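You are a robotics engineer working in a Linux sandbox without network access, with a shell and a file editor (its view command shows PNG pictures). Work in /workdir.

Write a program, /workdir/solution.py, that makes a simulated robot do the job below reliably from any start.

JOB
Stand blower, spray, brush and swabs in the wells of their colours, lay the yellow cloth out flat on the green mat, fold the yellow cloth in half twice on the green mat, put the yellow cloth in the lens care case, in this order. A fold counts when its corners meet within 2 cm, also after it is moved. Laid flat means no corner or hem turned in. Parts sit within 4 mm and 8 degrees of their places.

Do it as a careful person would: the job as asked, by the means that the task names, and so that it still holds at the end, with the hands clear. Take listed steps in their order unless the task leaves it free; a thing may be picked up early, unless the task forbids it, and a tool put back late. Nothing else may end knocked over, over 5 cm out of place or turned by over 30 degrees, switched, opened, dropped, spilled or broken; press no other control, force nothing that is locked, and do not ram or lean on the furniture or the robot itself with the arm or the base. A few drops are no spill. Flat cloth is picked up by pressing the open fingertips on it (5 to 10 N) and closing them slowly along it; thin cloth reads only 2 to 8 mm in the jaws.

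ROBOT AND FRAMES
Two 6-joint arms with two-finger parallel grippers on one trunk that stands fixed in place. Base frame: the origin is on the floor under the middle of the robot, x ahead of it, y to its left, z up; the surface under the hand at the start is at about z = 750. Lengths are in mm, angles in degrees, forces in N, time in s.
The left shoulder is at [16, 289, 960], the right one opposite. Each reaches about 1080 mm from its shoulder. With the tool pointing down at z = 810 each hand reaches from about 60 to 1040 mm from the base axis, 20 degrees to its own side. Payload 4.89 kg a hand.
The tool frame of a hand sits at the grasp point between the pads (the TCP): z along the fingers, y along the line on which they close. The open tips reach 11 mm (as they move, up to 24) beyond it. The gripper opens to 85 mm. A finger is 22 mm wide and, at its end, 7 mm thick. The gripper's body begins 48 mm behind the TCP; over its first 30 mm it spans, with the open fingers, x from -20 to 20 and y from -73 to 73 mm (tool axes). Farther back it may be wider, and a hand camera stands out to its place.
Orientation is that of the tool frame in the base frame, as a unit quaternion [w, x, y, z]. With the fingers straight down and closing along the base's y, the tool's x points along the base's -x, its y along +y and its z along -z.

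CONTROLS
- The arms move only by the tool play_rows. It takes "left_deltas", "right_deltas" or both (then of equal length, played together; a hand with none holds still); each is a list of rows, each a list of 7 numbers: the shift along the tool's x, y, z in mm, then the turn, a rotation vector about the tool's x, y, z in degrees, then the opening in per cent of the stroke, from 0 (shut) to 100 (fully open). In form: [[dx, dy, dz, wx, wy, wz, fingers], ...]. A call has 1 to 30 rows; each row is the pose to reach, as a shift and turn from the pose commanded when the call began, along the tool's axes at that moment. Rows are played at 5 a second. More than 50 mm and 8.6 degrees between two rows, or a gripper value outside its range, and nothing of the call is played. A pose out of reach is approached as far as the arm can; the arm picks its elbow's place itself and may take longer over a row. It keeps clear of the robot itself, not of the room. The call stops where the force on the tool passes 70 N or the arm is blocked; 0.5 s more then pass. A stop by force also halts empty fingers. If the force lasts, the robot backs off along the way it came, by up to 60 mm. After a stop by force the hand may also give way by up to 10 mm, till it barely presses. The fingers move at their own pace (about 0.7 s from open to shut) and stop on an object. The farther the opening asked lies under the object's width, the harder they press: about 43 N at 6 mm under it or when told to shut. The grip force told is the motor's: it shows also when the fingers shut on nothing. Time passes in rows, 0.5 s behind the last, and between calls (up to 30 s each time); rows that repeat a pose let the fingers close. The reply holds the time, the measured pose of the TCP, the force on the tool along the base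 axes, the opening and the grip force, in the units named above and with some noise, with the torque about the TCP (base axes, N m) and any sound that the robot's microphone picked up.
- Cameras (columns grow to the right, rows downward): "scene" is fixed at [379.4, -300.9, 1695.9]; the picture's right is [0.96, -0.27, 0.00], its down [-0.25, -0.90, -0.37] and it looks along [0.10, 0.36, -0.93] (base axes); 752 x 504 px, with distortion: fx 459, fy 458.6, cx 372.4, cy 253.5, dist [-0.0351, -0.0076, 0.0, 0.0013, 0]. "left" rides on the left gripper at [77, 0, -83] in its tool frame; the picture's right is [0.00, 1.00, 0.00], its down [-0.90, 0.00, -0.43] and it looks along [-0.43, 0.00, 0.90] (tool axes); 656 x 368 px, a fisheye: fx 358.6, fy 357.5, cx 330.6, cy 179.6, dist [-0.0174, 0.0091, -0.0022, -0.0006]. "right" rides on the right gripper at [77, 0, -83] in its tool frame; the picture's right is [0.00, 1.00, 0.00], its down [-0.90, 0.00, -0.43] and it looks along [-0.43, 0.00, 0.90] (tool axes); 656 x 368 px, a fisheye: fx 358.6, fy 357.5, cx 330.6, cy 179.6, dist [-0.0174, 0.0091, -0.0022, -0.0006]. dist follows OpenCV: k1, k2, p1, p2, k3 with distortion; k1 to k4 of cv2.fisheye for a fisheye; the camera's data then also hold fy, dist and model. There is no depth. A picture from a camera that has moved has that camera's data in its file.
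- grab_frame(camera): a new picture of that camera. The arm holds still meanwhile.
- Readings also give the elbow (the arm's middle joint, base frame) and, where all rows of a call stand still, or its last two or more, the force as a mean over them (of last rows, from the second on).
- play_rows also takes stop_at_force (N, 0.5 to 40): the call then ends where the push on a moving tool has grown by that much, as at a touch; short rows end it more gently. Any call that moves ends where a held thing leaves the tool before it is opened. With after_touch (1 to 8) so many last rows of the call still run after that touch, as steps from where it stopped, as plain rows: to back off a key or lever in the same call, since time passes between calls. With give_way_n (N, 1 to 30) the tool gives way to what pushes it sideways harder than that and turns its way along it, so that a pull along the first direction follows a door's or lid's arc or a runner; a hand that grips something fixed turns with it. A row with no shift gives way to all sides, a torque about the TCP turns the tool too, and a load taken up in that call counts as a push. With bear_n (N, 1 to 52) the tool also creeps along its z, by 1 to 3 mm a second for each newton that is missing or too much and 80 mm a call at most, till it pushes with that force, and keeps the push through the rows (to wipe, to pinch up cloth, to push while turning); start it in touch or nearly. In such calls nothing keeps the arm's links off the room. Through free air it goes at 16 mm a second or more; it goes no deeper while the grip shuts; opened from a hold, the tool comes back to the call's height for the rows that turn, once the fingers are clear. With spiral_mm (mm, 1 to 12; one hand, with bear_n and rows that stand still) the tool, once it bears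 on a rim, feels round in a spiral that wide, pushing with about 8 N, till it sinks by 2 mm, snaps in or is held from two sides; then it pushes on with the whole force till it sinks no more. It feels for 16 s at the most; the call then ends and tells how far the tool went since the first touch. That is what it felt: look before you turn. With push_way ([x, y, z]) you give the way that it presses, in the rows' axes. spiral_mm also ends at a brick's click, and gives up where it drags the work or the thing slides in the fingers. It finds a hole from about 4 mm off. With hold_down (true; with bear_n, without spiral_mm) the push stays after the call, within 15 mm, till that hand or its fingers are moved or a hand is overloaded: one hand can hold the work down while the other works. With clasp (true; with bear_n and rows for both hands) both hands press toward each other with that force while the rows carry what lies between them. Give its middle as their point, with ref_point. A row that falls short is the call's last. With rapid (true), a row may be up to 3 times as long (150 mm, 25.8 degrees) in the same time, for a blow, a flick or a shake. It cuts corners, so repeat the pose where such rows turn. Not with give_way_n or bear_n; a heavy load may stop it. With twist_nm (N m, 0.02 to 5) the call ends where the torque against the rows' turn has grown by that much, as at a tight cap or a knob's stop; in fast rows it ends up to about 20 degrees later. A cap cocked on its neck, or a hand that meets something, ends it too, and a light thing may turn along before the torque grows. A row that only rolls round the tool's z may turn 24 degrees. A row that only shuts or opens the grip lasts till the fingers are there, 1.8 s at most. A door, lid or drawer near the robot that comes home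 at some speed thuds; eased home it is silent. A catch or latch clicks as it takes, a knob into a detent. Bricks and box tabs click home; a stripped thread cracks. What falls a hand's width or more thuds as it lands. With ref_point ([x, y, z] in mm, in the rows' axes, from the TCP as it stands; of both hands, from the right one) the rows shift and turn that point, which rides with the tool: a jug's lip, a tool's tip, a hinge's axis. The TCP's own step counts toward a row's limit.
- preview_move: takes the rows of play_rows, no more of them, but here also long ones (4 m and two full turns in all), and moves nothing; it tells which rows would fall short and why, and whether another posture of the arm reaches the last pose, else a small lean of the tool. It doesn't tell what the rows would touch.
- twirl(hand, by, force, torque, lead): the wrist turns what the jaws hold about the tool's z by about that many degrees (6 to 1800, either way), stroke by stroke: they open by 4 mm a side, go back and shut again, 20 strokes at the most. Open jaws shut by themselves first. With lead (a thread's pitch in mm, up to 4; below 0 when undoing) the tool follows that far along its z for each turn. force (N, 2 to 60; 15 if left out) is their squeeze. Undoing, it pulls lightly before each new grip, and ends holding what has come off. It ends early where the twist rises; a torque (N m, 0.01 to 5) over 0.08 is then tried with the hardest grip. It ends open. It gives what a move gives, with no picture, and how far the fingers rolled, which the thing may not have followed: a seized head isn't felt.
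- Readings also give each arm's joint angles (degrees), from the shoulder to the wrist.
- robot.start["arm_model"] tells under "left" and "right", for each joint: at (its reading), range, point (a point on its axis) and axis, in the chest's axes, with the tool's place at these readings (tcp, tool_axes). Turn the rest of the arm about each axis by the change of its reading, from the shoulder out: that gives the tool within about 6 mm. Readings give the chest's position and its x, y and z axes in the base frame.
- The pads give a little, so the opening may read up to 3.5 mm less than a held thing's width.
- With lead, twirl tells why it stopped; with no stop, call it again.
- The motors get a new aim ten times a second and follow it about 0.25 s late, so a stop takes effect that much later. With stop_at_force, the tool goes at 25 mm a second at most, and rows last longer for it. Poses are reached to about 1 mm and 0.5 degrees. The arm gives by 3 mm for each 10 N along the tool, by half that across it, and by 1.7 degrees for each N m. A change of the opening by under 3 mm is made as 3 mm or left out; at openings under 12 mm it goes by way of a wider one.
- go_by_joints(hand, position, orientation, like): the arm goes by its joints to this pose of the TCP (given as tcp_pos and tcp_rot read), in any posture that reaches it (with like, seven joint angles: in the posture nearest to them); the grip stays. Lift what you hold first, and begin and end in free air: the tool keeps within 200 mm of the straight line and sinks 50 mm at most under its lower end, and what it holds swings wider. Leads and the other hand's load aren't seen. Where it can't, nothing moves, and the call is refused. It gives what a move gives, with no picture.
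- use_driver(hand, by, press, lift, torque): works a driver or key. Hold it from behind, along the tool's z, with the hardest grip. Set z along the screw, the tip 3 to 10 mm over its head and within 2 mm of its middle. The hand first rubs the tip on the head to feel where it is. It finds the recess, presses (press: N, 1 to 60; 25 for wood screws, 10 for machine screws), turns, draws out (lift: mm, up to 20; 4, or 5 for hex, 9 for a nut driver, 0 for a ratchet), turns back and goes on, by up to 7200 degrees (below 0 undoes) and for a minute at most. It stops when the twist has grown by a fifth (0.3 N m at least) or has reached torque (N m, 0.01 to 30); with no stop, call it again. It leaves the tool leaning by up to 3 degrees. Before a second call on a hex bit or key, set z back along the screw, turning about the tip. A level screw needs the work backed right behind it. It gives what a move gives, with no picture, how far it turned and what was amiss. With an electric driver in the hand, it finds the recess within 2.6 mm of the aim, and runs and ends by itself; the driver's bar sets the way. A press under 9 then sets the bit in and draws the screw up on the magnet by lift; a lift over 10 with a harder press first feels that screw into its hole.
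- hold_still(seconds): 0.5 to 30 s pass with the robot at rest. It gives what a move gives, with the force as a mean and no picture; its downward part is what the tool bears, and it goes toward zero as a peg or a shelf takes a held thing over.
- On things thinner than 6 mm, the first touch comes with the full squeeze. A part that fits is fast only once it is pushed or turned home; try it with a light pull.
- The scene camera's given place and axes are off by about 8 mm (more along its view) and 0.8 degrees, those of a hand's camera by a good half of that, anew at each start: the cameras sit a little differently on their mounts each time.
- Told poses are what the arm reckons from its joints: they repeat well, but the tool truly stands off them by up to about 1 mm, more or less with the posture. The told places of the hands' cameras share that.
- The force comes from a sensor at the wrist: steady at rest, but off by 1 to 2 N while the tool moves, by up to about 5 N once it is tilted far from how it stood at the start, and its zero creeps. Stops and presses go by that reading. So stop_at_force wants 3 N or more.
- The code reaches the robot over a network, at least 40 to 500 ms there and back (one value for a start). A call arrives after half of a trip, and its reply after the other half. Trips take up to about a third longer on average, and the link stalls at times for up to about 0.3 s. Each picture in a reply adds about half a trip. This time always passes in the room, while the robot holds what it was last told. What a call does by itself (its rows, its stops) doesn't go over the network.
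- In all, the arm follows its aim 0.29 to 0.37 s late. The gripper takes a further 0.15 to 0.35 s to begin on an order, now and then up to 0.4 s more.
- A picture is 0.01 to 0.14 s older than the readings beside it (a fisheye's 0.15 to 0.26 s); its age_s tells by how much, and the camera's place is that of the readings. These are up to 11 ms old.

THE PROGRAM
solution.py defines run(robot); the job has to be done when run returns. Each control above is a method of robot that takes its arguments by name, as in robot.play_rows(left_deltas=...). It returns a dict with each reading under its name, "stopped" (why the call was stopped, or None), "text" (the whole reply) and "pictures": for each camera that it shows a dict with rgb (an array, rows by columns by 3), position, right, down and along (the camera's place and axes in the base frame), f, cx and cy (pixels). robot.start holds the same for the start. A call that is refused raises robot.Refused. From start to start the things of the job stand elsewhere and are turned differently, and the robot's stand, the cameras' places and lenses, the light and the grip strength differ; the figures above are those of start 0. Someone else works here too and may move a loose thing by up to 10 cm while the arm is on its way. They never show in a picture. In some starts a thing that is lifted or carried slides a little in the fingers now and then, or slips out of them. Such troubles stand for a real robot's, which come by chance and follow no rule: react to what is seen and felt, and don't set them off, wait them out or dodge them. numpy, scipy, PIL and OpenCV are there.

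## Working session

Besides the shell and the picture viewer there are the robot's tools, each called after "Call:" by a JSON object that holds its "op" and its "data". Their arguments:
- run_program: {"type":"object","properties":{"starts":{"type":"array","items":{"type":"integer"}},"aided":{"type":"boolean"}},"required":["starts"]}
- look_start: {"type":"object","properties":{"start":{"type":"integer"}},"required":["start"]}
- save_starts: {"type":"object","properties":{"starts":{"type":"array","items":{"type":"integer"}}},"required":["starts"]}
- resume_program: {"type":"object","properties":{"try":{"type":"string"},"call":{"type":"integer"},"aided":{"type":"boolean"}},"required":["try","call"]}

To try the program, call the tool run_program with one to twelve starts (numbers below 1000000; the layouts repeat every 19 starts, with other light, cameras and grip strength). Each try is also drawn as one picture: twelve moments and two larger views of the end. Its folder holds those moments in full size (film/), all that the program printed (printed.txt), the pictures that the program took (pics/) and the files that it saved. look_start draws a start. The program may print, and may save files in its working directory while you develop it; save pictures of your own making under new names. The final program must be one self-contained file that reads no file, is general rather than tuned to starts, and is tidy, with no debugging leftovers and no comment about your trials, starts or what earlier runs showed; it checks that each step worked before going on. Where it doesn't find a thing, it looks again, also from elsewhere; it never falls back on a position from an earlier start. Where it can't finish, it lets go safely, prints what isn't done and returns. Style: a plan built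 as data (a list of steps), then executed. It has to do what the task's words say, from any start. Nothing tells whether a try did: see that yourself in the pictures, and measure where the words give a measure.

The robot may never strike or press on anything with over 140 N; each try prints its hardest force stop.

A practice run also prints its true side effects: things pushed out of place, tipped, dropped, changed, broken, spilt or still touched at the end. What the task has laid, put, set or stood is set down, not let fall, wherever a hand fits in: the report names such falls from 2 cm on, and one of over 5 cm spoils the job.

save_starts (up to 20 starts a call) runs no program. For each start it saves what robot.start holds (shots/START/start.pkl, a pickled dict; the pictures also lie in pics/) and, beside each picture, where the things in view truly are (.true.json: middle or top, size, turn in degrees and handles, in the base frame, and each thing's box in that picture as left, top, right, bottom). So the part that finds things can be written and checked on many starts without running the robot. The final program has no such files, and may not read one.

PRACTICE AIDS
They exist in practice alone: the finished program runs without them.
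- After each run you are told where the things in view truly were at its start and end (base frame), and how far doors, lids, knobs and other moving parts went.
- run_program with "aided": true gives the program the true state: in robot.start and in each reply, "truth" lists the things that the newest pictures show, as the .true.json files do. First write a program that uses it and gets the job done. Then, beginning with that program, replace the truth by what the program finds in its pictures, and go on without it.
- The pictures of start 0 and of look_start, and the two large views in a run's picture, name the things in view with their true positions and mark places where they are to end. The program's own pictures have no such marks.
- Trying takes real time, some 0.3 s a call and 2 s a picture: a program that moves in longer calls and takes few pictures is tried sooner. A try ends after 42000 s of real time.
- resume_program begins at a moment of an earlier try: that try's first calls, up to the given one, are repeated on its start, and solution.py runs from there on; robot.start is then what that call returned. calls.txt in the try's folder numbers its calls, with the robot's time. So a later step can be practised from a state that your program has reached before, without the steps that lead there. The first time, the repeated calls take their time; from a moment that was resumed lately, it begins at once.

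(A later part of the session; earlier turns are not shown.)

Call:
{"op": "run_program", "data": {"starts": [171,172,173,175,176,178,179,181,183,184,186,188], "aided": true}}

```text
start 171: the program ran to its end; ended at 509 s after 204 calls; force stops 0; side effects: lk cloth is still touched; picture: runs/041_start171/film.png
truly, at the start (base frame, mm): lens care case middle [581.0, 244.0, 766.0], turned -1.0 degrees; orange air blower middle [425.0, -238.0, 799.0], turned 104.0 degrees; blue spray bottle middle [510.0, -295.0, 791.0], turned 121.0 degrees; green lens brush middle [509.0, -173.0, 794.0], turned -173.0 degrees; purple swab tube middle [445.0, -330.0, 787.0], turned 134.0 degrees; yellow cloth middle [618.0, -222.0, 764.0], its own corners [[629.0, -134.0, 751.0], [566.0, -193.0, 751.0], [543.0, -328.0, 751.0], [720.0, -211.0, 751.0]], 39% lying open; green mat top [544.0, 60.0, 752.0], turned -90.0 degrees; lens care case top [580.0, 206.0, 757.0], turned -1.0 degrees; lens cap middle [783.0, -383.0, 822.0], turned -78.0 degrees; focus ring middle [792.0, -381.0, 822.0], turned to 20.0 degrees (shut 0.0, open 120.0); tilt foot middle [826.0, -306.0, 857.0], turned -77.0 degrees; rubber foot middle [880.0, -395.0, 868.0], turned -78.0 degrees; console power button middle [824.0, 107.0, 788.0], slid to -0.0 (shut 0.0, open 2.0); rubber foot middle [831.0, -172.0, 868.0], turned -78.0 degrees; red video plug middle [568.0, -653.0, 756.0], turned 0.0 degrees; red video plug middle [526.0, -653.0, 756.0], turned 0.0 degrees
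truly, at the end (base frame, mm): lens care case middle [580.0, 352.0, 765.0], turned -1.0 degrees; orange air blower middle [425.0, -238.0, 799.0], turned 104.0 degrees; blue spray bottle middle [510.0, -295.0, 791.0], turned 121.0 degrees; green lens brush middle [509.0, -173.0, 794.0], turned -173.0 degrees; purple swab tube middle [445.0, -330.0, 787.0], turned 134.0 degrees; yellow cloth middle [510.0, 120.0, 767.0], its own corners [[552.0, 69.0, 753.0], [560.0, 43.0, 770.0], [537.0, 162.0, 770.0], [470.0, 62.0, 753.0]], 26% lying open; green mat top [544.0, 60.0, 752.0], turned -90.0 degrees; lens care case top [580.0, 314.0, 756.0], turned -1.0 degrees; console power button middle [824.0, 107.0, 788.0], slid to -0.0 (shut 0.0, open 2.0); white power plug middle [441.0, -653.0, 755.0], turned 0.0 degrees; white power plug middle [483.0, -653.0, 755.0], turned 0.0 degrees; red video plug middle [526.0, -653.0, 756.0], turned 0.0 degrees; red video plug middle [568.0, -653.0, 756.0], turned 0.0 degrees; white power lead middle [462.0, -781.0, 753.0]; remote control middle [770.0, 500.0, 759.0], turned -6.0 degrees; red video lead middle [547.0, -781.0, 753.0]
truly, parts that move: focus ring turns from 0 (shut) to 120 (open) degrees: 20 at the start, 20 to 20 on the way, 20 at the end; console power button slides from 0 (shut) to 2 (open) mm: -0 at the start, -0 to -0 on the way, -0 at the end

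start 172: the program ran to its end; ended at 524 s after 269 calls; force stops 0; side effects: none; picture: runs/041_start172/film.png
truly, at the start (base frame, mm): lens care case middle [565.0, 178.0, 766.0], turned 69.0 degrees; orange air blower middle [445.0, -235.0, 799.0], turned 171.0 degrees; blue spray bottle middle [514.0, -248.0, 791.0], turned 105.0 degrees; green lens brush middle [437.0, -326.0, 794.0], turned -83.0 degrees; purple swab tube middle [509.0, -396.0, 787.0], turned -1.0 degrees; yellow cloth middle [639.0, -291.0, 763.0], its own corners [[627.0, -197.0, 751.0], [578.0, -267.0, 751.0], [566.0, -381.0, 751.0], [752.0, -284.0, 751.0]], 40% lying open; green mat top [544.0, 10.0, 752.0], turned -90.0 degrees; lens care case top [600.0, 164.0, 757.0], turned 69.0 degrees; console power button middle [824.0, 57.0, 788.0], slid to -0.0 (shut 0.0, open 2.0); lens cap middle [783.0, -433.0, 822.0], turned -78.0 degrees; tilt foot middle [826.0, -356.0, 857.0], turned -77.0 degrees; focus ring middle [792.0, -431.0, 822.0], turned to 20.0 degrees (shut 0.0, open 120.0); rubber foot middle [831.0, -222.0, 868.0], turned -78.0 degrees; rubber foot middle [880.0, -445.0, 868.0], turned -78.0 degrees; remote control middle [770.0, 450.0, 759.0], turned -6.0 degrees
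truly, at the end (base frame, mm): lens care case middle [565.0, 308.0, 765.0], turned 69.0 degrees; orange air blower middle [445.0, -235.0, 799.0], turned 171.0 degrees; blue spray bottle middle [514.0, -248.0, 791.0], turned 105.0 degrees; green lens brush middle [437.0, -326.0, 794.0], turned -83.0 degrees; purple swab tube middle [509.0, -396.0, 787.0], turned -1.0 degrees; yellow cloth middle [605.0, 303.0, 763.0], its own corners [[615.0, 243.0, 766.0], [615.0, 227.0, 760.0], [630.0, 223.0, 761.0], [629.0, 240.0, 762.0]], 27% lying open; green mat top [544.0, 10.0, 752.0], turned -90.0 degrees; lens care case top [600.0, 295.0, 756.0], turned 69.0 degrees; white power plug middle [441.0, -703.0, 755.0], turned 0.0 degrees; white power plug middle [483.0, -703.0, 755.0], turned 0.0 degrees; remote control middle [770.0, 450.0, 759.0], turned -6.0 degrees; red video plug middle [526.0, -703.0, 756.0], turned 0.0 degrees; white power lead middle [462.0, -831.0, 753.0]; console power button middle [824.0, 57.0, 788.0], slid to -0.0 (shut 0.0, open 2.0)
truly, parts that move: console power button slides from 0 (shut) to 2 (open) mm: -0 at the start, -0 to -0 on the way, -0 at the end; focus ring turns from 0 (shut) to 120 (open) degrees: 20 at the start, 20 to 20 on the way, 20 at the end

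start 173: the program ran to its end; ended at 546 s after 225 calls; force stops 0; side effects: lk cloth is still touched; picture: runs/041_start173/film.png
truly, at the start (base frame, mm): lens care case middle [632.0, 308.0, 765.0], turned 0.0 degrees; orange air blower middle [570.0, -324.0, 799.0], turned -5.0 degrees; blue spray bottle middle [489.0, -293.0, 791.0], turned -83.0 degrees; green lens brush middle [546.0, -163.0, 794.0], turned 32.0 degrees; purple swab tube middle [628.0, -374.0, 787.0], turned 69.0 degrees; yellow cloth middle [674.0, -245.0, 764.0], its own corners [[681.0, -145.0, 751.0], [632.0, -225.0, 751.0], [621.0, -288.0, 782.0], [767.0, -212.0, 753.0]], 33% lying open; green mat top [594.0, 60.0, 752.0], turned -90.0 degrees; lens care case top [632.0, 270.0, 757.0], turned 0.0 degrees; lens cap middle [833.0, -383.0, 822.0], turned -78.0 degrees; tilt foot middle [876.0, -306.0, 857.0], turned -78.0 degrees; focus ring middle [842.0, -381.0, 822.0], turned to 20.0 degrees (shut 0.0, open 120.0); rubber foot middle [881.0, -172.0, 868.0], turned -78.0 degrees; rubber foot middle [930.0, -395.0, 868.0], turned -78.0 degrees; projector middle [967.0, -270.0, 810.0], turned -78.0 degrees; red video plug middle [618.0, -653.0, 756.0], turned 0.0 degrees; dust filter middle [965.0, -125.0, 817.0], turned -78.0 degrees
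truly, at the end (base frame, mm): lens care case middle [632.0, 352.0, 765.0], turned 0.0 degrees; orange air blower middle [570.0, -324.0, 799.0], turned -5.0 degrees; blue spray bottle middle [489.0, -293.0, 791.0], turned -83.0 degrees; green lens brush middle [546.0, -163.0, 794.0], turned 32.0 degrees; purple swab tube middle [628.0, -374.0, 787.0], turned 69.0 degrees; yellow cloth middle [508.0, 311.0, 926.0], its own corners [[500.0, 256.0, 876.0], [517.0, 259.0, 869.0], [518.0, 253.0, 871.0], [511.0, 258.0, 870.0]], 9% lying open; green mat top [594.0, 60.0, 752.0], turned -90.0 degrees; lens care case top [633.0, 314.0, 756.0], turned 0.0 degrees; white power plug middle [491.0, -653.0, 755.0], turned 0.0 degrees; white power plug middle [533.0, -653.0, 755.0], turned 0.0 degrees; red video plug middle [576.0, -653.0, 756.0], turned 0.0 degrees; red video plug middle [618.0, -653.0, 756.0], turned 0.0 degrees; white power lead middle [512.0, -781.0, 753.0]; remote control middle [820.0, 500.0, 759.0], turned -6.0 degrees
truly, parts that move: focus ring turns from 0 (shut) to 120 (open) degrees: 20 at the start, 20 to 20 on the way, 20 at the end; console power button slides from 0 (shut) to 2 (open) mm: -0 at the start, -0 to -0 on the way, -0 at the end

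start 175: the program ran to its end; ended at 510 s after 202 calls; force stops 1, the hardest at 84 N; side effects: lk cloth is still touched; picture: runs/041_start175/film.png
truly, at the start (base frame, mm): lens care case middle [523.0, 428.0, 764.0], turned 93.0 degrees; orange air blower middle [439.0, -151.0, 799.0], turned -53.0 degrees; blue spray bottle middle [507.0, -338.0, 791.0], turned -77.0 degrees; green lens brush middle [398.0, -89.0, 794.0], turned 117.0 degrees; purple swab tube middle [481.0, -261.0, 787.0], turned 85.0 degrees; yellow cloth middle [589.0, -212.0, 765.0], its own corners [[587.0, -122.0, 751.0], [534.0, -188.0, 751.0], [537.0, -277.0, 759.0], [685.0, -175.0, 753.0]], 35% lying open; green mat top [494.0, 110.0, 752.0], turned -90.0 degrees; lens care case top [560.0, 430.0, 755.0], turned 93.0 degrees; tilt foot middle [776.0, -256.0, 857.0], turned -78.0 degrees; rubber foot middle [781.0, -122.0, 868.0], turned -78.0 degrees; lens cap middle [733.0, -333.0, 822.0], turned -78.0 degrees; focus ring middle [742.0, -331.0, 822.0], turned to 20.0 degrees (shut 0.0, open 120.0); rubber foot middle [830.0, -345.0, 868.0], turned -78.0 degrees; projector middle [867.0, -220.0, 810.0], turned -78.0 degrees; dust filter middle [865.0, -75.0, 817.0], turned -78.0 degrees; rubber foot middle [985.0, -311.0, 868.0], turned -78.0 degrees
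truly, at the end (base frame, mm): lens care case middle [523.0, 428.0, 764.0], turned 93.0 degrees; orange air blower middle [439.0, -151.0, 799.0], turned -53.0 degrees; blue spray bottle middle [507.0, -338.0, 791.0], turned -77.0 degrees; green lens brush middle [398.0, -89.0, 794.0], turned 117.0 degrees; purple swab tube middle [481.0, -261.0, 787.0], turned 85.0 degrees; yellow cloth middle [490.0, 102.0, 754.0], its own corners [[514.0, -32.0, 753.0], [375.0, 174.0, 753.0], [374.0, 172.0, 754.0], [515.0, -24.0, 763.0]], 51% lying open; green mat top [494.0, 110.0, 752.0], turned -90.0 degrees; lens care case top [560.0, 430.0, 755.0], turned 93.0 degrees; console power button middle [774.0, 157.0, 788.0], slid to -0.0 (shut 0.0, open 2.0); rubber foot middle [781.0, -122.0, 868.0], turned -78.0 degrees; dust filter middle [865.0, -75.0, 817.0], turned -78.0 degrees; tilt foot middle [776.0, -256.0, 857.0], turned -78.0 degrees; rubber foot middle [936.0, -88.0, 868.0], turned -78.0 degrees; projector middle [867.0, -220.0, 810.0], turned -78.0 degrees; games console middle [908.0, 265.0, 777.0], turned -90.0 degrees; lens cap middle [733.0, -333.0, 822.0], turned -78.0 degrees
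truly, parts that move: focus ring turns from 0 (shut) to 120 (open) degrees: 20 at the start, 20 to 20 on the way, 20 at the end; console power button slides from 0 (shut) to 2 (open) mm: -0 at the start, -0 to -0 on the way, -0 at the end

start 176: the program ran to its end; ended at 462 s after 198 calls; force stops 0; side effects: none; picture: runs/041_start176/film.png
truly, at the start (base frame, mm): lens care case middle [655.0, 334.0, 765.0], turned 18.0 degrees; orange air blower middle [534.0, -201.0, 799.0], turned 83.0 degrees; blue spray bottle middle [614.0, -150.0, 791.0], turned 131.0 degrees; green lens brush middle [590.0, -218.0, 794.0], turned -27.0 degrees; purple swab tube middle [609.0, -388.0, 787.0], turned -173.0 degrees; yellow cloth middle [719.0, -285.0, 763.0], its own corners [[709.0, -178.0, 751.0], [659.0, -261.0, 751.0], [654.0, -389.0, 759.0], [792.0, -293.0, 751.0]], 38% lying open; green mat top [644.0, 60.0, 752.0], turned -90.0 degrees; lens care case top [667.0, 298.0, 756.0], turned 18.0 degrees; lens cap middle [883.0, -383.0, 822.0], turned -78.0 degrees; tilt foot middle [926.0, -306.0, 857.0], turned -78.0 degrees; focus ring middle [892.0, -381.0, 822.0], turned to 20.0 degrees (shut 0.0, open 120.0); rubber foot middle [931.0, -172.0, 868.0], turned -78.0 degrees; projector middle [1017.0, -270.0, 810.0], turned -78.0 degrees; red video plug middle [668.0, -653.0, 756.0], turned 0.0 degrees; dust filter middle [1015.0, -125.0, 817.0], turned -78.0 degrees; red video plug middle [626.0, -653.0, 756.0], turned 0.0 degrees
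truly, at the end (base frame, mm): lens care case middle [655.0, 374.0, 765.0], turned 18.0 degrees; orange air blower middle [534.0, -201.0, 799.0], turned 83.0 degrees; blue spray bottle middle [614.0, -150.0, 791.0], turned 131.0 degrees; green lens brush middle [590.0, -218.0, 794.0], turned -27.0 degrees; purple swab tube middle [609.0, -388.0, 787.0], turned -173.0 degrees; yellow cloth middle [639.0, 53.0, 755.0], its own corners [[664.0, -81.0, 756.0], [661.0, -70.0, 756.0], [525.0, 123.0, 759.0], [523.0, 120.0, 759.0]], 52% lying open; green mat top [644.0, 60.0, 752.0], turned -90.0 degrees; lens care case top [667.0, 339.0, 756.0], turned 18.0 degrees; console power button middle [924.0, 107.0, 788.0], slid to -0.0 (shut 0.0, open 2.0); games console middle [1058.0, 215.0, 777.0], turned -90.0 degrees; remote control middle [870.0, 500.0, 759.0], turned -6.0 degrees
truly, parts that move: focus ring turns from 0 (shut) to 120 (open) degrees: 20 at the start, 20 to 20 on the way, 20 at the end; brown spares box lid flap turns from 90 (shut) to 0 (open) degrees: 0 at the start, 0 to 0 on the way, 0 at the end; console power button slides from 0 (shut) to 2 (open) mm: -0 at the start, -0 to -0 on the way, -0 at the end; brown spares box right lid wing turns from 90 (shut) to 0 (open) degrees: 0 at the start, 0 to 0 on the way, 0 at the end

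start 178: the program ran to its end; ended at 559 s after 267 calls; force stops 0; side effects: none; picture: runs/041_start178/film.png
truly, at the start (base frame, mm): lens care case middle [563.0, 177.0, 766.0], turned -19.0 degrees; orange air blower middle [471.0, -236.0, 799.0], turned 100.0 degrees; blue spray bottle middle [474.0, -469.0, 791.0], turned -47.0 degrees; green lens brush middle [466.0, -300.0, 794.0], turned 124.0 degrees; purple swab tube middle [518.0, -341.0, 787.0], turned -135.0 degrees; yellow cloth middle [618.0, -301.0, 767.0], its own corners [[630.0, -200.0, 751.0], [580.0, -280.0, 751.0], [547.0, -411.0, 751.0], [713.0, -287.0, 755.0]], 35% lying open; green mat top [544.0, 10.0, 752.0], turned -90.0 degrees; lens care case top [551.0, 142.0, 757.0], turned -19.0 degrees; lens cap middle [783.0, -433.0, 822.0], turned -78.0 degrees; focus ring middle [792.0, -431.0, 822.0], turned to 20.0 degrees (shut 0.0, open 120.0); console power button middle [824.0, 57.0, 788.0], slid to -0.0 (shut 0.0, open 2.0); tilt foot middle [826.0, -356.0, 857.0], turned -77.0 degrees; rubber foot middle [831.0, -222.0, 868.0], turned -78.0 degrees; rubber foot middle [880.0, -445.0, 868.0], turned -78.0 degrees; red video plug middle [526.0, -703.0, 756.0], turned 0.0 degrees; white power plug middle [483.0, -703.0, 755.0], turned 0.0 degrees
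truly, at the end (base frame, mm): lens care case middle [561.0, 325.0, 765.0], turned -19.0 degrees; orange air blower middle [471.0, -236.0, 799.0], turned 100.0 degrees; blue spray bottle middle [474.0, -469.0, 791.0], turned -47.0 degrees; green lens brush middle [466.0, -300.0, 794.0], turned 124.0 degrees; purple swab tube middle [518.0, -341.0, 787.0], turned -135.0 degrees; yellow cloth middle [504.0, 9.0, 759.0], its own corners [[454.0, -57.0, 754.0], [457.0, -58.0, 753.0], [418.0, 2.0, 753.0], [420.0, 8.0, 756.0]], 30% lying open; green mat top [544.0, 10.0, 752.0], turned -90.0 degrees; lens care case top [549.0, 290.0, 756.0], turned -19.0 degrees; folded orange t-shirt middle [258.0, 740.0, 771.0], turned 1.0 degrees; folded orange t-shirt middle [255.0, 731.0, 750.0], turned -1.0 degrees; rubber foot middle [831.0, -222.0, 868.0], turned -78.0 degrees; console power button middle [824.0, 57.0, 788.0], slid to -0.0 (shut 0.0, open 2.0)
truly, parts that move: focus ring turns from 0 (shut) to 120 (open) degrees: 20 at the start, 20 to 20 on the way, 20 at the end; console power button slides from 0 (shut) to 2 (open) mm: -0 at the start, -0 to -0 on the way, -0 at the end

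start 179: the program ran to its end; ended at 603 s after 242 calls; force stops 1, the hardest at 85 N; side effects: none; picture: runs/041_start179/film.png
truly, at the start (base frame, mm): lens care case middle [535.0, 241.0, 766.0], turned 98.0 degrees; orange air blower middle [434.0, -193.0, 799.0], turned -11.0 degrees; blue spray bottle middle [387.0, -275.0, 791.0], turned -33.0 degrees; green lens brush middle [414.0, -354.0, 794.0], turned 131.0 degrees; purple swab tube middle [521.0, -438.0, 787.0], turned 177.0 degrees; yellow cloth middle [576.0, -239.0, 766.0], its own corners [[583.0, -146.0, 751.0], [531.0, -217.0, 751.0], [508.0, -351.0, 751.0], [670.0, -214.0, 754.0]], 37% lying open; green mat top [494.0, 60.0, 752.0], turned -90.0 degrees; lens care case top [572.0, 247.0, 757.0], turned 98.0 degrees; lens cap middle [733.0, -383.0, 822.0], turned -78.0 degrees; focus ring middle [742.0, -381.0, 822.0], turned to 20.0 degrees (shut 0.0, open 120.0); console power button middle [774.0, 107.0, 788.0], slid to -0.0 (shut 0.0, open 2.0); tilt foot middle [776.0, -306.0, 857.0], turned -77.0 degrees; rubber foot middle [830.0, -395.0, 868.0], turned -78.0 degrees; red video plug middle [518.0, -653.0, 756.0], turned 0.0 degrees; red video plug middle [476.0, -653.0, 756.0], turned 0.0 degrees; rubber foot middle [781.0, -172.0, 868.0], turned -78.0 degrees
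truly, at the end (base frame, mm): lens care case middle [535.0, 374.0, 764.0], turned 98.0 degrees; orange air blower middle [434.0, -193.0, 799.0], turned -11.0 degrees; blue spray bottle middle [387.0, -275.0, 791.0], turned -33.0 degrees; green lens brush middle [414.0, -354.0, 794.0], turned 131.0 degrees; purple swab tube middle [521.0, -438.0, 787.0], turned 177.0 degrees; yellow cloth middle [488.0, 53.0, 754.0], its own corners [[512.0, -81.0, 754.0], [371.0, 124.0, 754.0], [372.0, 120.0, 755.0], [512.0, -77.0, 756.0]], 52% lying open; green mat top [494.0, 60.0, 752.0], turned -90.0 degrees; lens care case top [572.0, 379.0, 755.0], turned 98.0 degrees; console power button middle [774.0, 107.0, 788.0], slid to -0.0 (shut 0.0, open 2.0); games console middle [908.0, 215.0, 777.0], turned -90.0 degrees; rubber foot middle [781.0, -172.0, 868.0], turned -78.0 degrees; dust filter middle [865.0, -125.0, 817.0], turned -78.0 degrees; remote control middle [720.0, 500.0, 759.0], turned -6.0 degrees; rubber foot middle [936.0, -137.0, 868.0], turned -78.0 degrees
truly, parts that move: focus ring turns from 0 (shut) to 120 (open) degrees: 20 at the start, 20 to 20 on the way, 20 at the end; console power button slides from 0 (shut) to 2 (open) mm: -0 at the start, -0 to -0 on the way, -0 at the end

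start 181: the program ran to its end; ended at 408 s after 196 calls; force stops 0; side effects: none; picture: runs/041_start181/film.png
truly, at the start (base frame, mm): lens care case middle [677.0, 358.0, 764.0], turned -167.0 degrees; orange air blower middle [550.0, -219.0, 799.0], turned -122.0 degrees; blue spray bottle middle [656.0, -496.0, 791.0], turned -118.0 degrees; green lens brush middle [639.0, -184.0, 794.0], turned -177.0 degrees; purple swab tube middle [548.0, -328.0, 787.0], turned 178.0 degrees; yellow cloth middle [724.0, -309.0, 765.0], its own corners [[720.0, -208.0, 751.0], [664.0, -280.0, 751.0], [680.0, -420.0, 780.0], [819.0, -265.0, 754.0]], 38% lying open; green mat top [644.0, 10.0, 752.0], turned -90.0 degrees; lens care case top [668.0, 395.0, 755.0], turned -167.0 degrees; lens cap middle [883.0, -433.0, 822.0], turned -78.0 degrees; tilt foot middle [926.0, -356.0, 857.0], turned -77.0 degrees; focus ring middle [892.0, -431.0, 822.0], turned to 20.0 degrees (shut 0.0, open 120.0); rubber foot middle [931.0, -222.0, 868.0], turned -78.0 degrees; rubber foot middle [980.0, -445.0, 868.0], turned -78.0 degrees
truly, at the end (base frame, mm): lens care case middle [677.0, 358.0, 764.0], turned -167.0 degrees; orange air blower middle [550.0, -219.0, 799.0], turned -122.0 degrees; blue spray bottle middle [656.0, -496.0, 791.0], turned -118.0 degrees; green lens brush middle [637.0, -184.0, 794.0], turned -176.0 degrees; purple swab tube middle [548.0, -328.0, 787.0], turned 178.0 degrees; yellow cloth middle [666.0, 392.0, 759.0], its own corners [[632.0, 322.0, 756.0], [620.0, 329.0, 756.0], [621.0, 320.0, 762.0], [622.0, 326.0, 763.0]], 27% lying open; green mat top [644.0, 10.0, 752.0], turned -90.0 degrees; lens care case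 top [668.0, 395.0, 755.0], turned -167.0 degrees; remote control middle [870.0, 450.0, 759.0], turned -6.0 degrees; white power plug middle [541.0, -703.0, 755.0], turned 0.0 degrees; white power plug middle [583.0, -703.0, 755.0], turned 0.0 degrees; red video plug middle [626.0, -703.0, 756.0], turned 0.0 degrees
truly, parts that move: focus ring turns from 0 (shut) to 120 (open) degrees: 20 at the start, 20 to 20 on the way, 20 at the end; brown spares box lid flap turns from 90 (shut) to 0 (open) degrees: 0 at the start, 0 to 0 on the way, 0 at the end; brown spares box right lid wing turns from 90 (shut) to 0 (open) degrees: 0 at the start, 0 to 0 on the way, 0 at the end; console power button slides from 0 (shut) to 2 (open) mm: -0 at the start, -0 to -0 on the way, -0 at the end

start 183: the program ran to its end; ended at 362 s after 158 calls; force stops 0; side effects: none; picture: runs/041_start183/film.png
truly, at the start (base frame, mm): lens care case middle [568.0, 440.0, 764.0], turned 29.0 degrees; orange air blower middle [442.0, -82.0, 799.0], turned 28.0 degrees; blue spray bottle middle [467.0, -241.0, 791.0], turned 10.0 degrees; green lens brush middle [458.0, -306.0, 794.0], turned 118.0 degrees; purple swab tube middle [526.0, -274.0, 787.0], turned 155.0 degrees; yellow cloth middle [633.0, -184.0, 764.0], its own corners [[625.0, -79.0, 751.0], [574.0, -158.0, 751.0], [568.0, -264.0, 781.0], [713.0, -185.0, 751.0]], 34% lying open; green mat top [544.0, 110.0, 752.0], turned -90.0 degrees; lens care case top [587.0, 407.0, 755.0], turned 29.0 degrees; tilt foot middle [826.0, -256.0, 857.0], turned -78.0 degrees; lens cap middle [783.0, -333.0, 822.0], turned -78.0 degrees; focus ring middle [792.0, -331.0, 822.0], turned to 20.0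 degrees (shut 0.0, open 120.0); console power button middle [824.0, 157.0, 788.0], slid to -0.0 (shut 0.0, open 2.0)
truly, at the end (base frame, mm): lens care case middle [568.0, 440.0, 764.0], turned 29.0 degrees; orange air blower middle [442.0, -82.0, 799.0], turned 28.0 degrees; blue spray bottle middle [467.0, -241.0, 791.0], turned 10.0 degrees; green lens brush middle [458.0, -306.0, 794.0], turned 118.0 degrees; purple swab tube middle [526.0, -274.0, 787.0], turned 155.0 degrees; yellow cloth middle [538.0, 105.0, 754.0], its own corners [[424.0, 175.0, 756.0], [557.0, -27.0, 755.0], [560.0, -32.0, 753.0], [421.0, 174.0, 755.0]], 53% lying open; green mat top [544.0, 110.0, 752.0], turned -90.0 degrees; lens care case top [587.0, 407.0, 755.0], turned 29.0 degrees; console power button middle [824.0, 157.0, 788.0], slid to -0.0 (shut 0.0, open 2.0); games console middle [958.0, 265.0, 777.0], turned -90.0 degrees; dust filter middle [915.0, -75.0, 817.0], turned -78.0 degrees; remote control middle [770.0, 550.0, 759.0], turned -6.0 degrees
truly, parts that move: focus ring turns from 0 (shut) to 120 (open) degrees: 20 at the start, 20 to 20 on the way, 20 at the end; console power button slides from 0 (shut) to 2 (open) mm: -0 at the start, -0 to -0 on the way, -0 at the end

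start 184: the program ran to its end; ended at 535 s after 245 calls; force stops 0; side effects: lk cloth is still touched; picture: runs/041_start184/film.png
truly, at the start (base frame, mm): lens care case middle [686.0, 236.0, 766.0], turned 17.0 degrees; orange air blower middle [633.0, -134.0, 799.0], turned -4.0 degrees; blue spray bottle middle [664.0, -414.0, 791.0], turned -11.0 degrees; green lens brush middle [640.0, -336.0, 794.0], turned 91.0 degrees; purple swab tube middle [512.0, -217.0, 787.0], turned 13.0 degrees; yellow cloth middle [704.0, -283.0, 767.0], its own corners [[706.0, -197.0, 751.0], [660.0, -270.0, 751.0], [655.0, -398.0, 754.0], [789.0, -246.0, 752.0]], 34% lying open; green mat top [644.0, 60.0, 752.0], turned -90.0 degrees; lens care case top [697.0, 200.0, 757.0], turned 17.0 degrees
truly, at the end (base frame, mm): lens care case middle [686.0, 374.0, 765.0], turned 18.0 degrees; orange air blower middle [513.0, -167.0, 774.0], turned 66.0 degrees; blue spray bottle middle [664.0, -414.0, 791.0], turned -11.0 degrees; green lens brush middle [640.0, -336.0, 794.0], turned 91.0 degrees; purple swab tube middle [511.0, -219.0, 787.0], turned 13.0 degrees; yellow cloth middle [579.0, 300.0, 817.0], its own corners [[586.0, 247.0, 751.0], [584.0, 250.0, 765.0], [596.0, 247.0, 766.0], [596.0, 250.0, 763.0]], 10% lying open; green mat top [644.0, 60.0, 752.0], turned -90.0 degrees; lens care case top [697.0, 339.0, 756.0], turned 18.0 degrees; white power plug middle [541.0, -653.0, 755.0], turned 0.0 degrees; remote control middle [870.0, 500.0, 759.0], turned -6.0 degrees; white power plug middle [583.0, -653.0, 755.0], turned 0.0 degrees; console power button middle [924.0, 107.0, 788.0], slid to -0.0 (shut 0.0, open 2.0); red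 video plug middle [626.0, -653.0, 756.0], turned 0.0 degrees; white power lead middle [562.0, -781.0, 753.0]; red video plug middle [668.0, -653.0, 756.0], turned 0.0 degrees
truly, parts that move: focus ring turns from 0 (shut) to 120 (open) degrees: 20 at the start, 20 to 20 on the way, 20 at the end; console power button slides from 0 (shut) to 2 (open) mm: -0 at the start, -0 to -0 on the way, -0 at the end; brown spares box right lid wing turns from 90 (shut) to 0 (open) degrees: 0 at the start, 0 to 0 on the way, 0 at the end; brown spares box lid flap turns from 90 (shut) to 0 (open) degrees: 0 at the start, 0 to 0 on the way, 0 at the end

start 186: the program ran to its end; ended at 386 s after 167 calls; force stops 1, the hardest at 76 N; side effects: none; picture: runs/041_start186/film.png
truly, at the start (base frame, mm): lens care case middle [516.0, 356.0, 764.0], turned 20.0 degrees; orange air blower middle [426.0, -242.0, 799.0], turned -129.0 degrees; blue spray bottle middle [417.0, -390.0, 791.0], turned 133.0 degrees; green lens brush middle [384.0, -331.0, 794.0], turned -175.0 degrees; purple swab tube middle [484.0, -167.0, 787.0], turned 22.0 degrees; yellow cloth middle [568.0, -329.0, 764.0], its own corners [[554.0, -231.0, 751.0], [510.0, -308.0, 751.0], [509.0, -442.0, 751.0], [653.0, -320.0, 751.0]], 39% lying open; green mat top [494.0, 10.0, 752.0], turned -90.0 degrees; lens care case top [529.0, 320.0, 755.0], turned 20.0 degrees; console power button middle [774.0, 57.0, 788.0], slid to -0.0 (shut 0.0, open 2.0); lens cap middle [733.0, -433.0, 822.0], turned -78.0 degrees; tilt foot middle [776.0, -356.0, 857.0], turned -77.0 degrees; focus ring middle [742.0, -431.0, 822.0], turned to 20.0 degrees (shut 0.0, open 120.0);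 rubber foot middle [781.0, -222.0, 868.0], turned -78.0 degrees; rubber foot middle [830.0, -445.0, 868.0], turned -78.0 degrees; games console middle [908.0, 165.0, 777.0], turned -90.0 degrees; projector middle [867.0, -320.0, 810.0], turned -78.0 degrees
truly, at the end (base frame, mm): lens care case middle [516.0, 356.0, 764.0], turned 20.0 degrees; orange air blower middle [426.0, -242.0, 799.0], turned -129.0 degrees; blue spray bottle middle [417.0, -390.0, 791.0], turned 133.0 degrees; green lens brush middle [384.0, -331.0, 794.0], turned -175.0 degrees; purple swab tube middle [762.0, -5.0, 763.0], turned 14.0 degrees; yellow cloth middle [491.0, 4.0, 754.0], its own corners [[516.0, -130.0, 756.0], [376.0, 72.0, 753.0], [376.0, 71.0, 755.0], [512.0, -128.0, 757.0]], 52% lying open; green mat top [494.0, 10.0, 752.0], turned -90.0 degrees; lens care case top [529.0, 320.0, 755.0], turned 20.0 degrees; console power button middle [774.0, 57.0, 788.0], slid to -0.0 (shut 0.0, open 2.0); games console middle [908.0, 165.0, 777.0], turned -90.0 degrees; dust filter middle [865.0, -175.0, 817.0], turned -78.0 degrees; remote control middle [720.0, 450.0, 759.0], turned -6.0 degrees; rubber foot middle [936.0, -187.0, 868.0], turned -78.0 degrees
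truly, parts that move: console power button slides from 0 (shut) to 2 (open) mm: -0 at the start, -0 to -0 on the way, -0 at the end; focus ring turns from 0 (shut) to 120 (open) degrees: 20 at the start, 20 to 20 on the way, 20 at the end

start 188: the program ran to its end; ended at 456 s after 204 calls; force stops 0; side effects: none; picture: runs/041_start188/film.png
truly, at the start (base frame, mm): lens care case middle [797.0, 215.0, 765.0], turned 80.0 degrees; orange air blower middle [661.0, -475.0, 799.0], turned 91.0 degrees; blue spray bottle middle [587.0, -208.0, 791.0], turned -20.0 degrees; green lens brush middle [587.0, -262.0, 794.0], turned -132.0 degrees; purple swab tube middle [636.0, -199.0, 787.0], turned 93.0 degrees; yellow cloth middle [781.0, -315.0, 763.0], its own corners [[766.0, -223.0, 751.0], [715.0, -295.0, 751.0], [744.0, -444.0, 757.0], [883.0, -283.0, 751.0]], 43% lying open; green mat top [694.0, 10.0, 752.0], turned -90.0 degrees; lens care case top [834.0, 208.0, 757.0], turned 80.0 degrees; lens cap middle [933.0, -433.0, 822.0], turned -78.0 degrees; tilt foot middle [976.0, -356.0, 857.0], turned -78.0 degrees; focus ring middle [942.0, -431.0, 822.0], turned to 20.0 degrees (shut 0.0, open 120.0); rubber foot middle [981.0, -222.0, 868.0], turned -78.0 degrees
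truly, at the end (base frame, mm): lens care case middle [796.0, 294.0, 764.0], turned 80.0 degrees; orange air blower middle [661.0, -475.0, 799.0], turned 91.0 degrees; blue spray bottle middle [587.0, -208.0, 791.0], turned -20.0 degrees; green lens brush middle [587.0, -262.0, 794.0], turned -132.0 degrees; purple swab tube middle [636.0, -199.0, 787.0], turned 93.0 degrees; yellow cloth middle [691.0, 1.0, 755.0], its own corners [[576.0, 65.0, 761.0], [710.0, -123.0, 755.0], [714.0, -132.0, 753.0], [577.0, 72.0, 763.0]], 52% lying open; green mat top [694.0, 10.0, 752.0], turned -90.0 degrees; console power button middle [974.0, 57.0, 788.0], slid to -0.0 (shut 0.0, open 2.0); rubber foot middle [981.0, -222.0, 868.0], turned -78.0 degrees; games console middle [1108.0, 165.0, 777.0], turned -90.0 degrees; dust filter middle [1065.0, -175.0, 817.0], turned -78.0 degrees; rubber foot middle [1136.0, -188.0, 868.0], turned -78.0 degrees
truly, parts that move: focus ring turns from 0 (shut) to 120 (open) degrees: 20 at the start, 20 to 20 on the way, 20 at the end; brown spares box right lid wing turns from 90 (shut) to 0 (open) degrees: 0 at the start, 0 to 0 on the way, 0 at the end; brown spares box lid flap turns from 90 (shut) to 0 (open) degrees: 0 at the start, 0 to 0 on the way, 0 at the end; console power button slides from 0 (shut) to 2 (open) mm: -0 at the start, -0 to -0 on the way, -0 at the end; brown spares box lid turns from 90 (shut) to 0 (open) degrees: -0 at the start, -0 to -0 on the way, -0 at the end
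```

```bash
cd /workdir; for s in 171 172 173 175 176 178 179 181 183 184 186 188; do echo "== $s"; grep -h "STATE\|ENDS\|HEM\|SIDES\|TAUT2\|GAPS fold\|GAPS tray\|GAPS put\|GAPS iron\|SETBACK\|NOT FLAT\|LATE\|SCOOP\|MISHAP" runs/041_start$s/log.txt | sed 's/ENDS \[[^]]*\] \[[^]]*\]/ENDS/; s/Traceback.*//' | cut -c1-150; done
```

```text
== 171
[49 125.0|687] MISHAP stopped in row 13 (left hand): the held thing left the tool; the commanded pose is now the measured one
[102 256.6|1664] STATE flat0
[119 299.2|1998] GAPS fold1 [3, 247, 245, 246, 244, 5] [127.75 249.14] 34.81 0.98
[119 299.2|1998] STATE strip0
[119 299.2|1998] ENDS {'kind': 'B', 'stroke': 12, 'contact': 4, 'lean': 25, 'order': 'both'}
[128 317.9|2077] SETBACK Slipped('stopped in row 2 (right hand): the held thing left the tool; the commanded pose is now the measured one') ses in row
[204 509.0|3716] LATE
== 172
[104 229.2|1435] STATE flat0
[121 267.3|1769] GAPS fold1 [3, 249, 244, 246, 241, 6] [125.71 251.41] 34.59 0.97
[121 267.3|1769] STATE strip0
[121 267.3|1769] ENDS {'kind': 'B', 'stroke': 12, 'contact': 4, 'lean': 25, 'order': 'both'}
[132 287.1|1842] HEM [1.92 1.85 1.78 4.97 4.95 4.99]
[140 300.9|1979] SIDES False [ 23.  24. 197. 238.] [3.1, 0.0]
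[146 311.3|2030] GAPS put back [13, 229, 213, 238, 222, 17] [128.49 239.98]
[153 328.5|2120] GAPS ironed [7, 242, 232, 246, 236, 11] [129.49 247.41]
[153 328.5|2120] ENDS {'kind': 'A', 'lean': 25}
[168 357.2|2396] SIDES True [  9.  10. 201. 215.] [2.9, 4.0]
[172 362.3|2464] TAUT2 84.3 94.72 [2.9, 4.0]
[184 382.9|2682] GAPS fold2 [19, 30, 13, 17, 9, 17] [135.61 120.99] 0.96
[189 393.2|2707] STATE packet0
[201 417.0|2859] SCOOP 1.9 [549.47  -5.28 756.27]
[218 444.2|3033] SCOOP 2.9 [534.77  -8.65 756.47]
[235 472.8|3205] SCOOP 1.9 [538.15  -8.19 756.47]
[252 500.7|3440] SCOOP 3.1 [524.24  -9.9  756.37]
[269 524.3|3688] GAPS tray [17, 25, 15, 16, 19, 17] [129.78 141.26] 0.94
[269 524.3|3688] STATE tray0
== 173
[132 341.3|2210] NOT FLAT the yellow cloth does not lie flat
[135 344.5|2222] STATE flat0
[152 389.6|2625] GAPS fold1 [245, 245, 4, 1, 246, 246] [127.97 250.39] 34.91 0.97
[152 389.6|2625] STATE strip0
[152 389.6|2625] ENDS {'kind': 'B', 'stroke': 12, 'contact': 4, 'lean': 25, 'order': 'both'}
[163 414.8|2743] HEM [0.42 0.19 0.22 0.48 0.63 0.56]
[171 431.8|2916] SIDES True [  6.   9. 204. 213.] [2.0, 3.2]
[175 438.7|2974] TAUT2 90.59 95.21 [2.0, 3.2]
[187 463.2|3186] GAPS fold2 [15, 11, 9, 11, 14, 4] [131.29 127.04] 0.95
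[192 475.6|3210] STATE packet0
[202 499.4|3338] SCOOP 12.0 [599.1   46.29 756.87]
[219 536.4|3628] SCOOP 3.6 [592.51  45.59 756.87]
[225 544.8|3717] LATE
== 175
[72 193.9|1321] MISHAP stopped in row 6 (left hand): the force on the tool passed its limit at 84 N (the readings are from after the stop); the comman
[88 222.8|1500] STATE flat0
[105 265.5|1834] GAPS fold1 [4, 250, 246, 247, 244, 4] [127.36 250.43] 34.0 0.97
[105 265.5|1834] STATE strip0
[105 265.5|1834] ENDS {'kind': 'B', 'stroke': 15, 'contact': 4, 'lean': 25, 'order': 'both'}
[114 285.3|1926] SETBACK Slipped('stopped in row 2 (right hand): the held thing left the tool; the commanded pose is now the measured one') ses in row
[189 474.0|3306] STATE flat1
[202 510.0|3701] LATE
== 176
[84 196.1|1172] STATE flat0
[101 237.1|1553] GAPS fold1 [10, 247, 245, 245, 243, 3] [128.19 252.51] 34.35 0.98
[101 237.1|1553] STATE strip0
[101 237.1|1553] ENDS {'kind': 'B', 'stroke': 15, 'contact': 5, 'lean': 25, 'order': 'both'}
[110 254.2|1628] SETBACK Slipped('stopped in row 2 (right hand): the held thing left the tool; the commanded pose is now the measured one') ses in row
[172 403.7|2733] STATE flat1
[189 444.5|3052] GAPS fold1 [8, 248, 246, 241, 238, 4] [126.86 249.9 ] 35.47 0.98
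[189 444.5|3052] STATE strip1
[189 444.5|3052] ENDS {'kind': 'B', 'stroke': 15, 'contact': 5, 'lean': 25, 'order': 'both'}
[198 461.5|3110] SETBACK Slipped('stopped in row 2 (right hand): the held thing left the tool; the commanded pose is now the measured one') ses in row
== 178
[114 250.3|1522] NOT FLAT the yellow cloth does not lie flat
[178 382.6|2296] STATE flat1
[195 421.9|2644] GAPS fold1 [249, 245, 3, 4, 250, 246] [125.89 250.74] 34.69 0.98
[195 421.9|2644] STATE strip1
[195 421.9|2644] ENDS {'kind': 'B', 'stroke': 9, 'contact': 3, 'lean': 25, 'order': 'both'}
[206 442.8|2739] HEM [-0.89 -0.7  -0.64 -0.47 -0.56 -0.5 ]
[214 457.5|2905] SIDES True [  9.  12. 213. 233.] [2.6, 2.3]
[220 469.4|2967] GAPS put back [218, 227, 7, 9, 224, 233] [131.35 231.68]
[227 486.2|3046] GAPS ironed [243, 244, 5, 1, 247, 247] [128.99 246.2 ]
[227 486.2|3046] ENDS {'kind': 'B', 'stroke': 14, 'contact': 4, 'lean': 25, 'order': 'both'}
[238 507.2|3123] HEM [-1.8  -1.69 -1.51 -1.07 -1.22 -1.37]
[246 521.8|3277] SIDES True [  2.   5. 211. 216.] [3.3, 2.6]
[250 527.3|3359] TAUT2 90.31 104.55 [3.3, 2.6]
[262 548.5|3579] GAPS fold2 [3, 69, 73, 72, 76, 7] [164.56 134.26] 0.81
[267 558.9|3607] SETBACK Spoiled() ceback (most recent call last):
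== 179
[58 154.3|853] MISHAP stopped in row 6 (left hand): the force on the tool passed its limit at 85 N (the readings are from after the stop); the command
[112 289.4|1699] NOT FLAT the yellow cloth does not lie flat
[115 292.6|1710] STATE flat0
[132 337.5|2054] GAPS fold1 [2, 249, 246, 246, 244, 3] [127.72 250.29] 34.74 0.98
[132 337.5|2054] STATE strip0
[132 337.5|2054] ENDS {'kind': 'B', 'stroke': 9, 'contact': 3, 'lean': 32, 'order': 'both'}
[141 358.6|2155] SETBACK Slipped('stopped in row 2 (right hand): the held thing left the tool; the commanded pose is now the measured one') ses in row
[216 538.0|3121] STATE flat1
[233 582.6|3531] GAPS fold1 [249, 246, 4, 4, 247, 244] [128.   249.21] 34.67 0.97
[233 582.6|3531] STATE strip1
[233 582.6|3531] ENDS {'kind': 'B', 'stroke': 9, 'contact': 3, 'lean': 32, 'order': 'both'}
[242 603.0|3634] SETBACK Slipped('stopped in row 2 (right hand): the held thing left the tool; the commanded pose is now the measured one') ses in row
== 181
[81 186.2|1134] STATE flat0
[98 226.1|1508] GAPS fold1 [4, 249, 244, 246, 241, 5] [127.4  252.18] 34.53 0.98
[98 226.1|1508] STATE strip0
[98 226.1|1508] ENDS {'kind': 'B', 'stroke': 12, 'contact': 4, 'lean': 32, 'order': 'both'}
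[109 247.9|1585] HEM [-0.22 -0.3  -0.21  0.9   1.57  1.49]
[117 258.6|1687] SIDES True [ 19.  20. 207. 242.] [2.5, 2.2]
[123 269.5|1750] GAPS put back [21, 226, 218, 244, 236, 8] [131.82 242.91]
[130 286.5|1830] GAPS ironed [9, 239, 239, 243, 244, 2] [130.83 243.95]
[130 286.5|1830] ENDS {'kind': 'F', 'lean': 25, 'contact': -4}
[140 309.5|1971] HEM [6.77 6.75 6.86 6.05 6.43 6.67]
[148 319.4|2088] SIDES True [  6.  10. 206. 216.] [3.2, 3.2]
[152 325.7|2177] TAUT2 89.75 108.56 [3.2, 3.2]
[164 346.8|2419] GAPS fold2 [12, 15, 10, 13, 9, 7] [133.   129.98] 0.96
[169 357.5|2447] STATE packet0
[181 382.3|2601] SCOOP 3.6 [649.64  -5.01 756.67]
[196 407.8|2825] GAPS tray [14, 13, 13, 11, 8, 6] [134.84 129.9 ] 0.98
[196 407.8|2825] STATE tray0
== 183
[77 185.5|1302] STATE flat0
[94 225.6|1643] GAPS fold1 [244, 250, 2, 6, 243, 249] [126.01 249.58] 34.03 0.98
[94 225.6|1643] STATE strip0
[94 225.6|1643] ENDS {'kind': 'B', 'stroke': 12, 'contact': 4, 'lean': 25, 'order': 'right'}
[103 242.7|1726] SETBACK Slipped('stopped in row 2 (right hand): the held thing left the tool; the commanded pose is now the measured one') ses in row
[132 303.2|2038] STATE flat1
[149 343.1|2400] GAPS fold1 [247, 250, 5, 4, 245, 249] [125.9  250.01] 34.27 0.99
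[149 343.1|2400] STATE strip1
[149 343.1|2400] ENDS {'kind': 'B', 'stroke': 12, 'contact': 4, 'lean': 25, 'order': 'right'}
[158 361.5|2493] SETBACK Slipped('stopped in row 2 (right hand): the held thing left the tool; the commanded pose is now the measured one') ses in row
== 184
[49 126.4|667] MISHAP stopped in row 13 (left hand): the held thing left the tool; the commanded pose is now the measured one
[117 275.4|1760] STATE flat0
[134 317.9|2067] GAPS fold1 [5, 251, 246, 246, 241, 7] [127.58 250.74] 34.46 0.97
[134 317.9|2067] STATE strip0
[134 317.9|2067] ENDS {'kind': 'B', 'stroke': 15, 'contact': 4, 'lean': 32, 'order': 'both'}
[145 341.8|2172] HEM [1.42 0.91 0.68 0.17 0.07 0.13]
[153 357.4|2351] SIDES True [  6.   7. 205. 208.] [3.1, 3.1]
[157 363.8|2436] TAUT2 87.24 96.91 [3.1, 3.1]
[169 386.6|2687] GAPS fold2 [8, 13, 15, 10, 9, 5] [132.   130.86] 0.95
[174 398.1|2712] STATE packet0
[186 425.3|2880] SCOOP 2.1 [649.17  48.57 756.27]
[203 457.8|3094] SCOOP 2.3 [638.18  49.45 755.97]
[220 490.4|3296] SCOOP 2.1 [627.67  50.78 755.97]
[237 521.9|3565] SCOOP 3.6 [611.32  50.71 756.27]
[245 534.6|3718] LATE
== 186
[96 240.3|1833] MISHAP stopped in row 2 (right hand): the force on the tool passed its limit at 76 N (the readings are from after the stop); the comma
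[115 278.1|2086] NOT FLAT the yellow cloth does not lie flat
[141 329.6|2462] STATE flat1
[158 369.3|2809] GAPS fold1 [246, 246, 2, 2, 244, 244] [126.87 248.35] 34.36 0.98
[158 369.3|2809] STATE strip1
[158 369.3|2809] ENDS {'kind': 'B', 'stroke': 12, 'contact': 3, 'lean': 25, 'order': 'right'}
[167 386.0|2878] SETBACK Slipped('stopped in row 2 (right hand): the held thing left the tool; the commanded pose is now the measured one') ses in row
== 188
[120 278.6|1628] NOT FLAT the yellow cloth does not lie flat
[123 281.5|1639] STATE flat0
[140 321.2|1967] GAPS fold1 [244, 243, 16, 2, 235, 235] [127.3  250.42] 34.79 0.97
[140 321.2|1967] STATE strip0
[140 321.2|1967] ENDS {'kind': 'B', 'stroke': 18, 'contact': 6, 'lean': 25, 'order': 'both'}
[149 338.2|2045] SETBACK Slipped('stopped in row 2 (right hand): the held thing left the tool; the commanded pose is now the measured one') ses in row
[178 398.8|2444] STATE flat1
[195 439.2|2804] GAPS fold1 [243, 248, 4, 5, 241, 246] [127.88 249.35] 34.71 0.98
[195 439.2|2804] STATE strip1
[195 439.2|2804] ENDS {'kind': 'B', 'stroke': 18, 'contact': 6, 'lean': 25, 'order': 'both'}
[204 456.4|2892] SETBACK Slipped('stopped in row 2 (right hand): the held thing left the tool; the commanded pose is now the measured one') ses in row
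```

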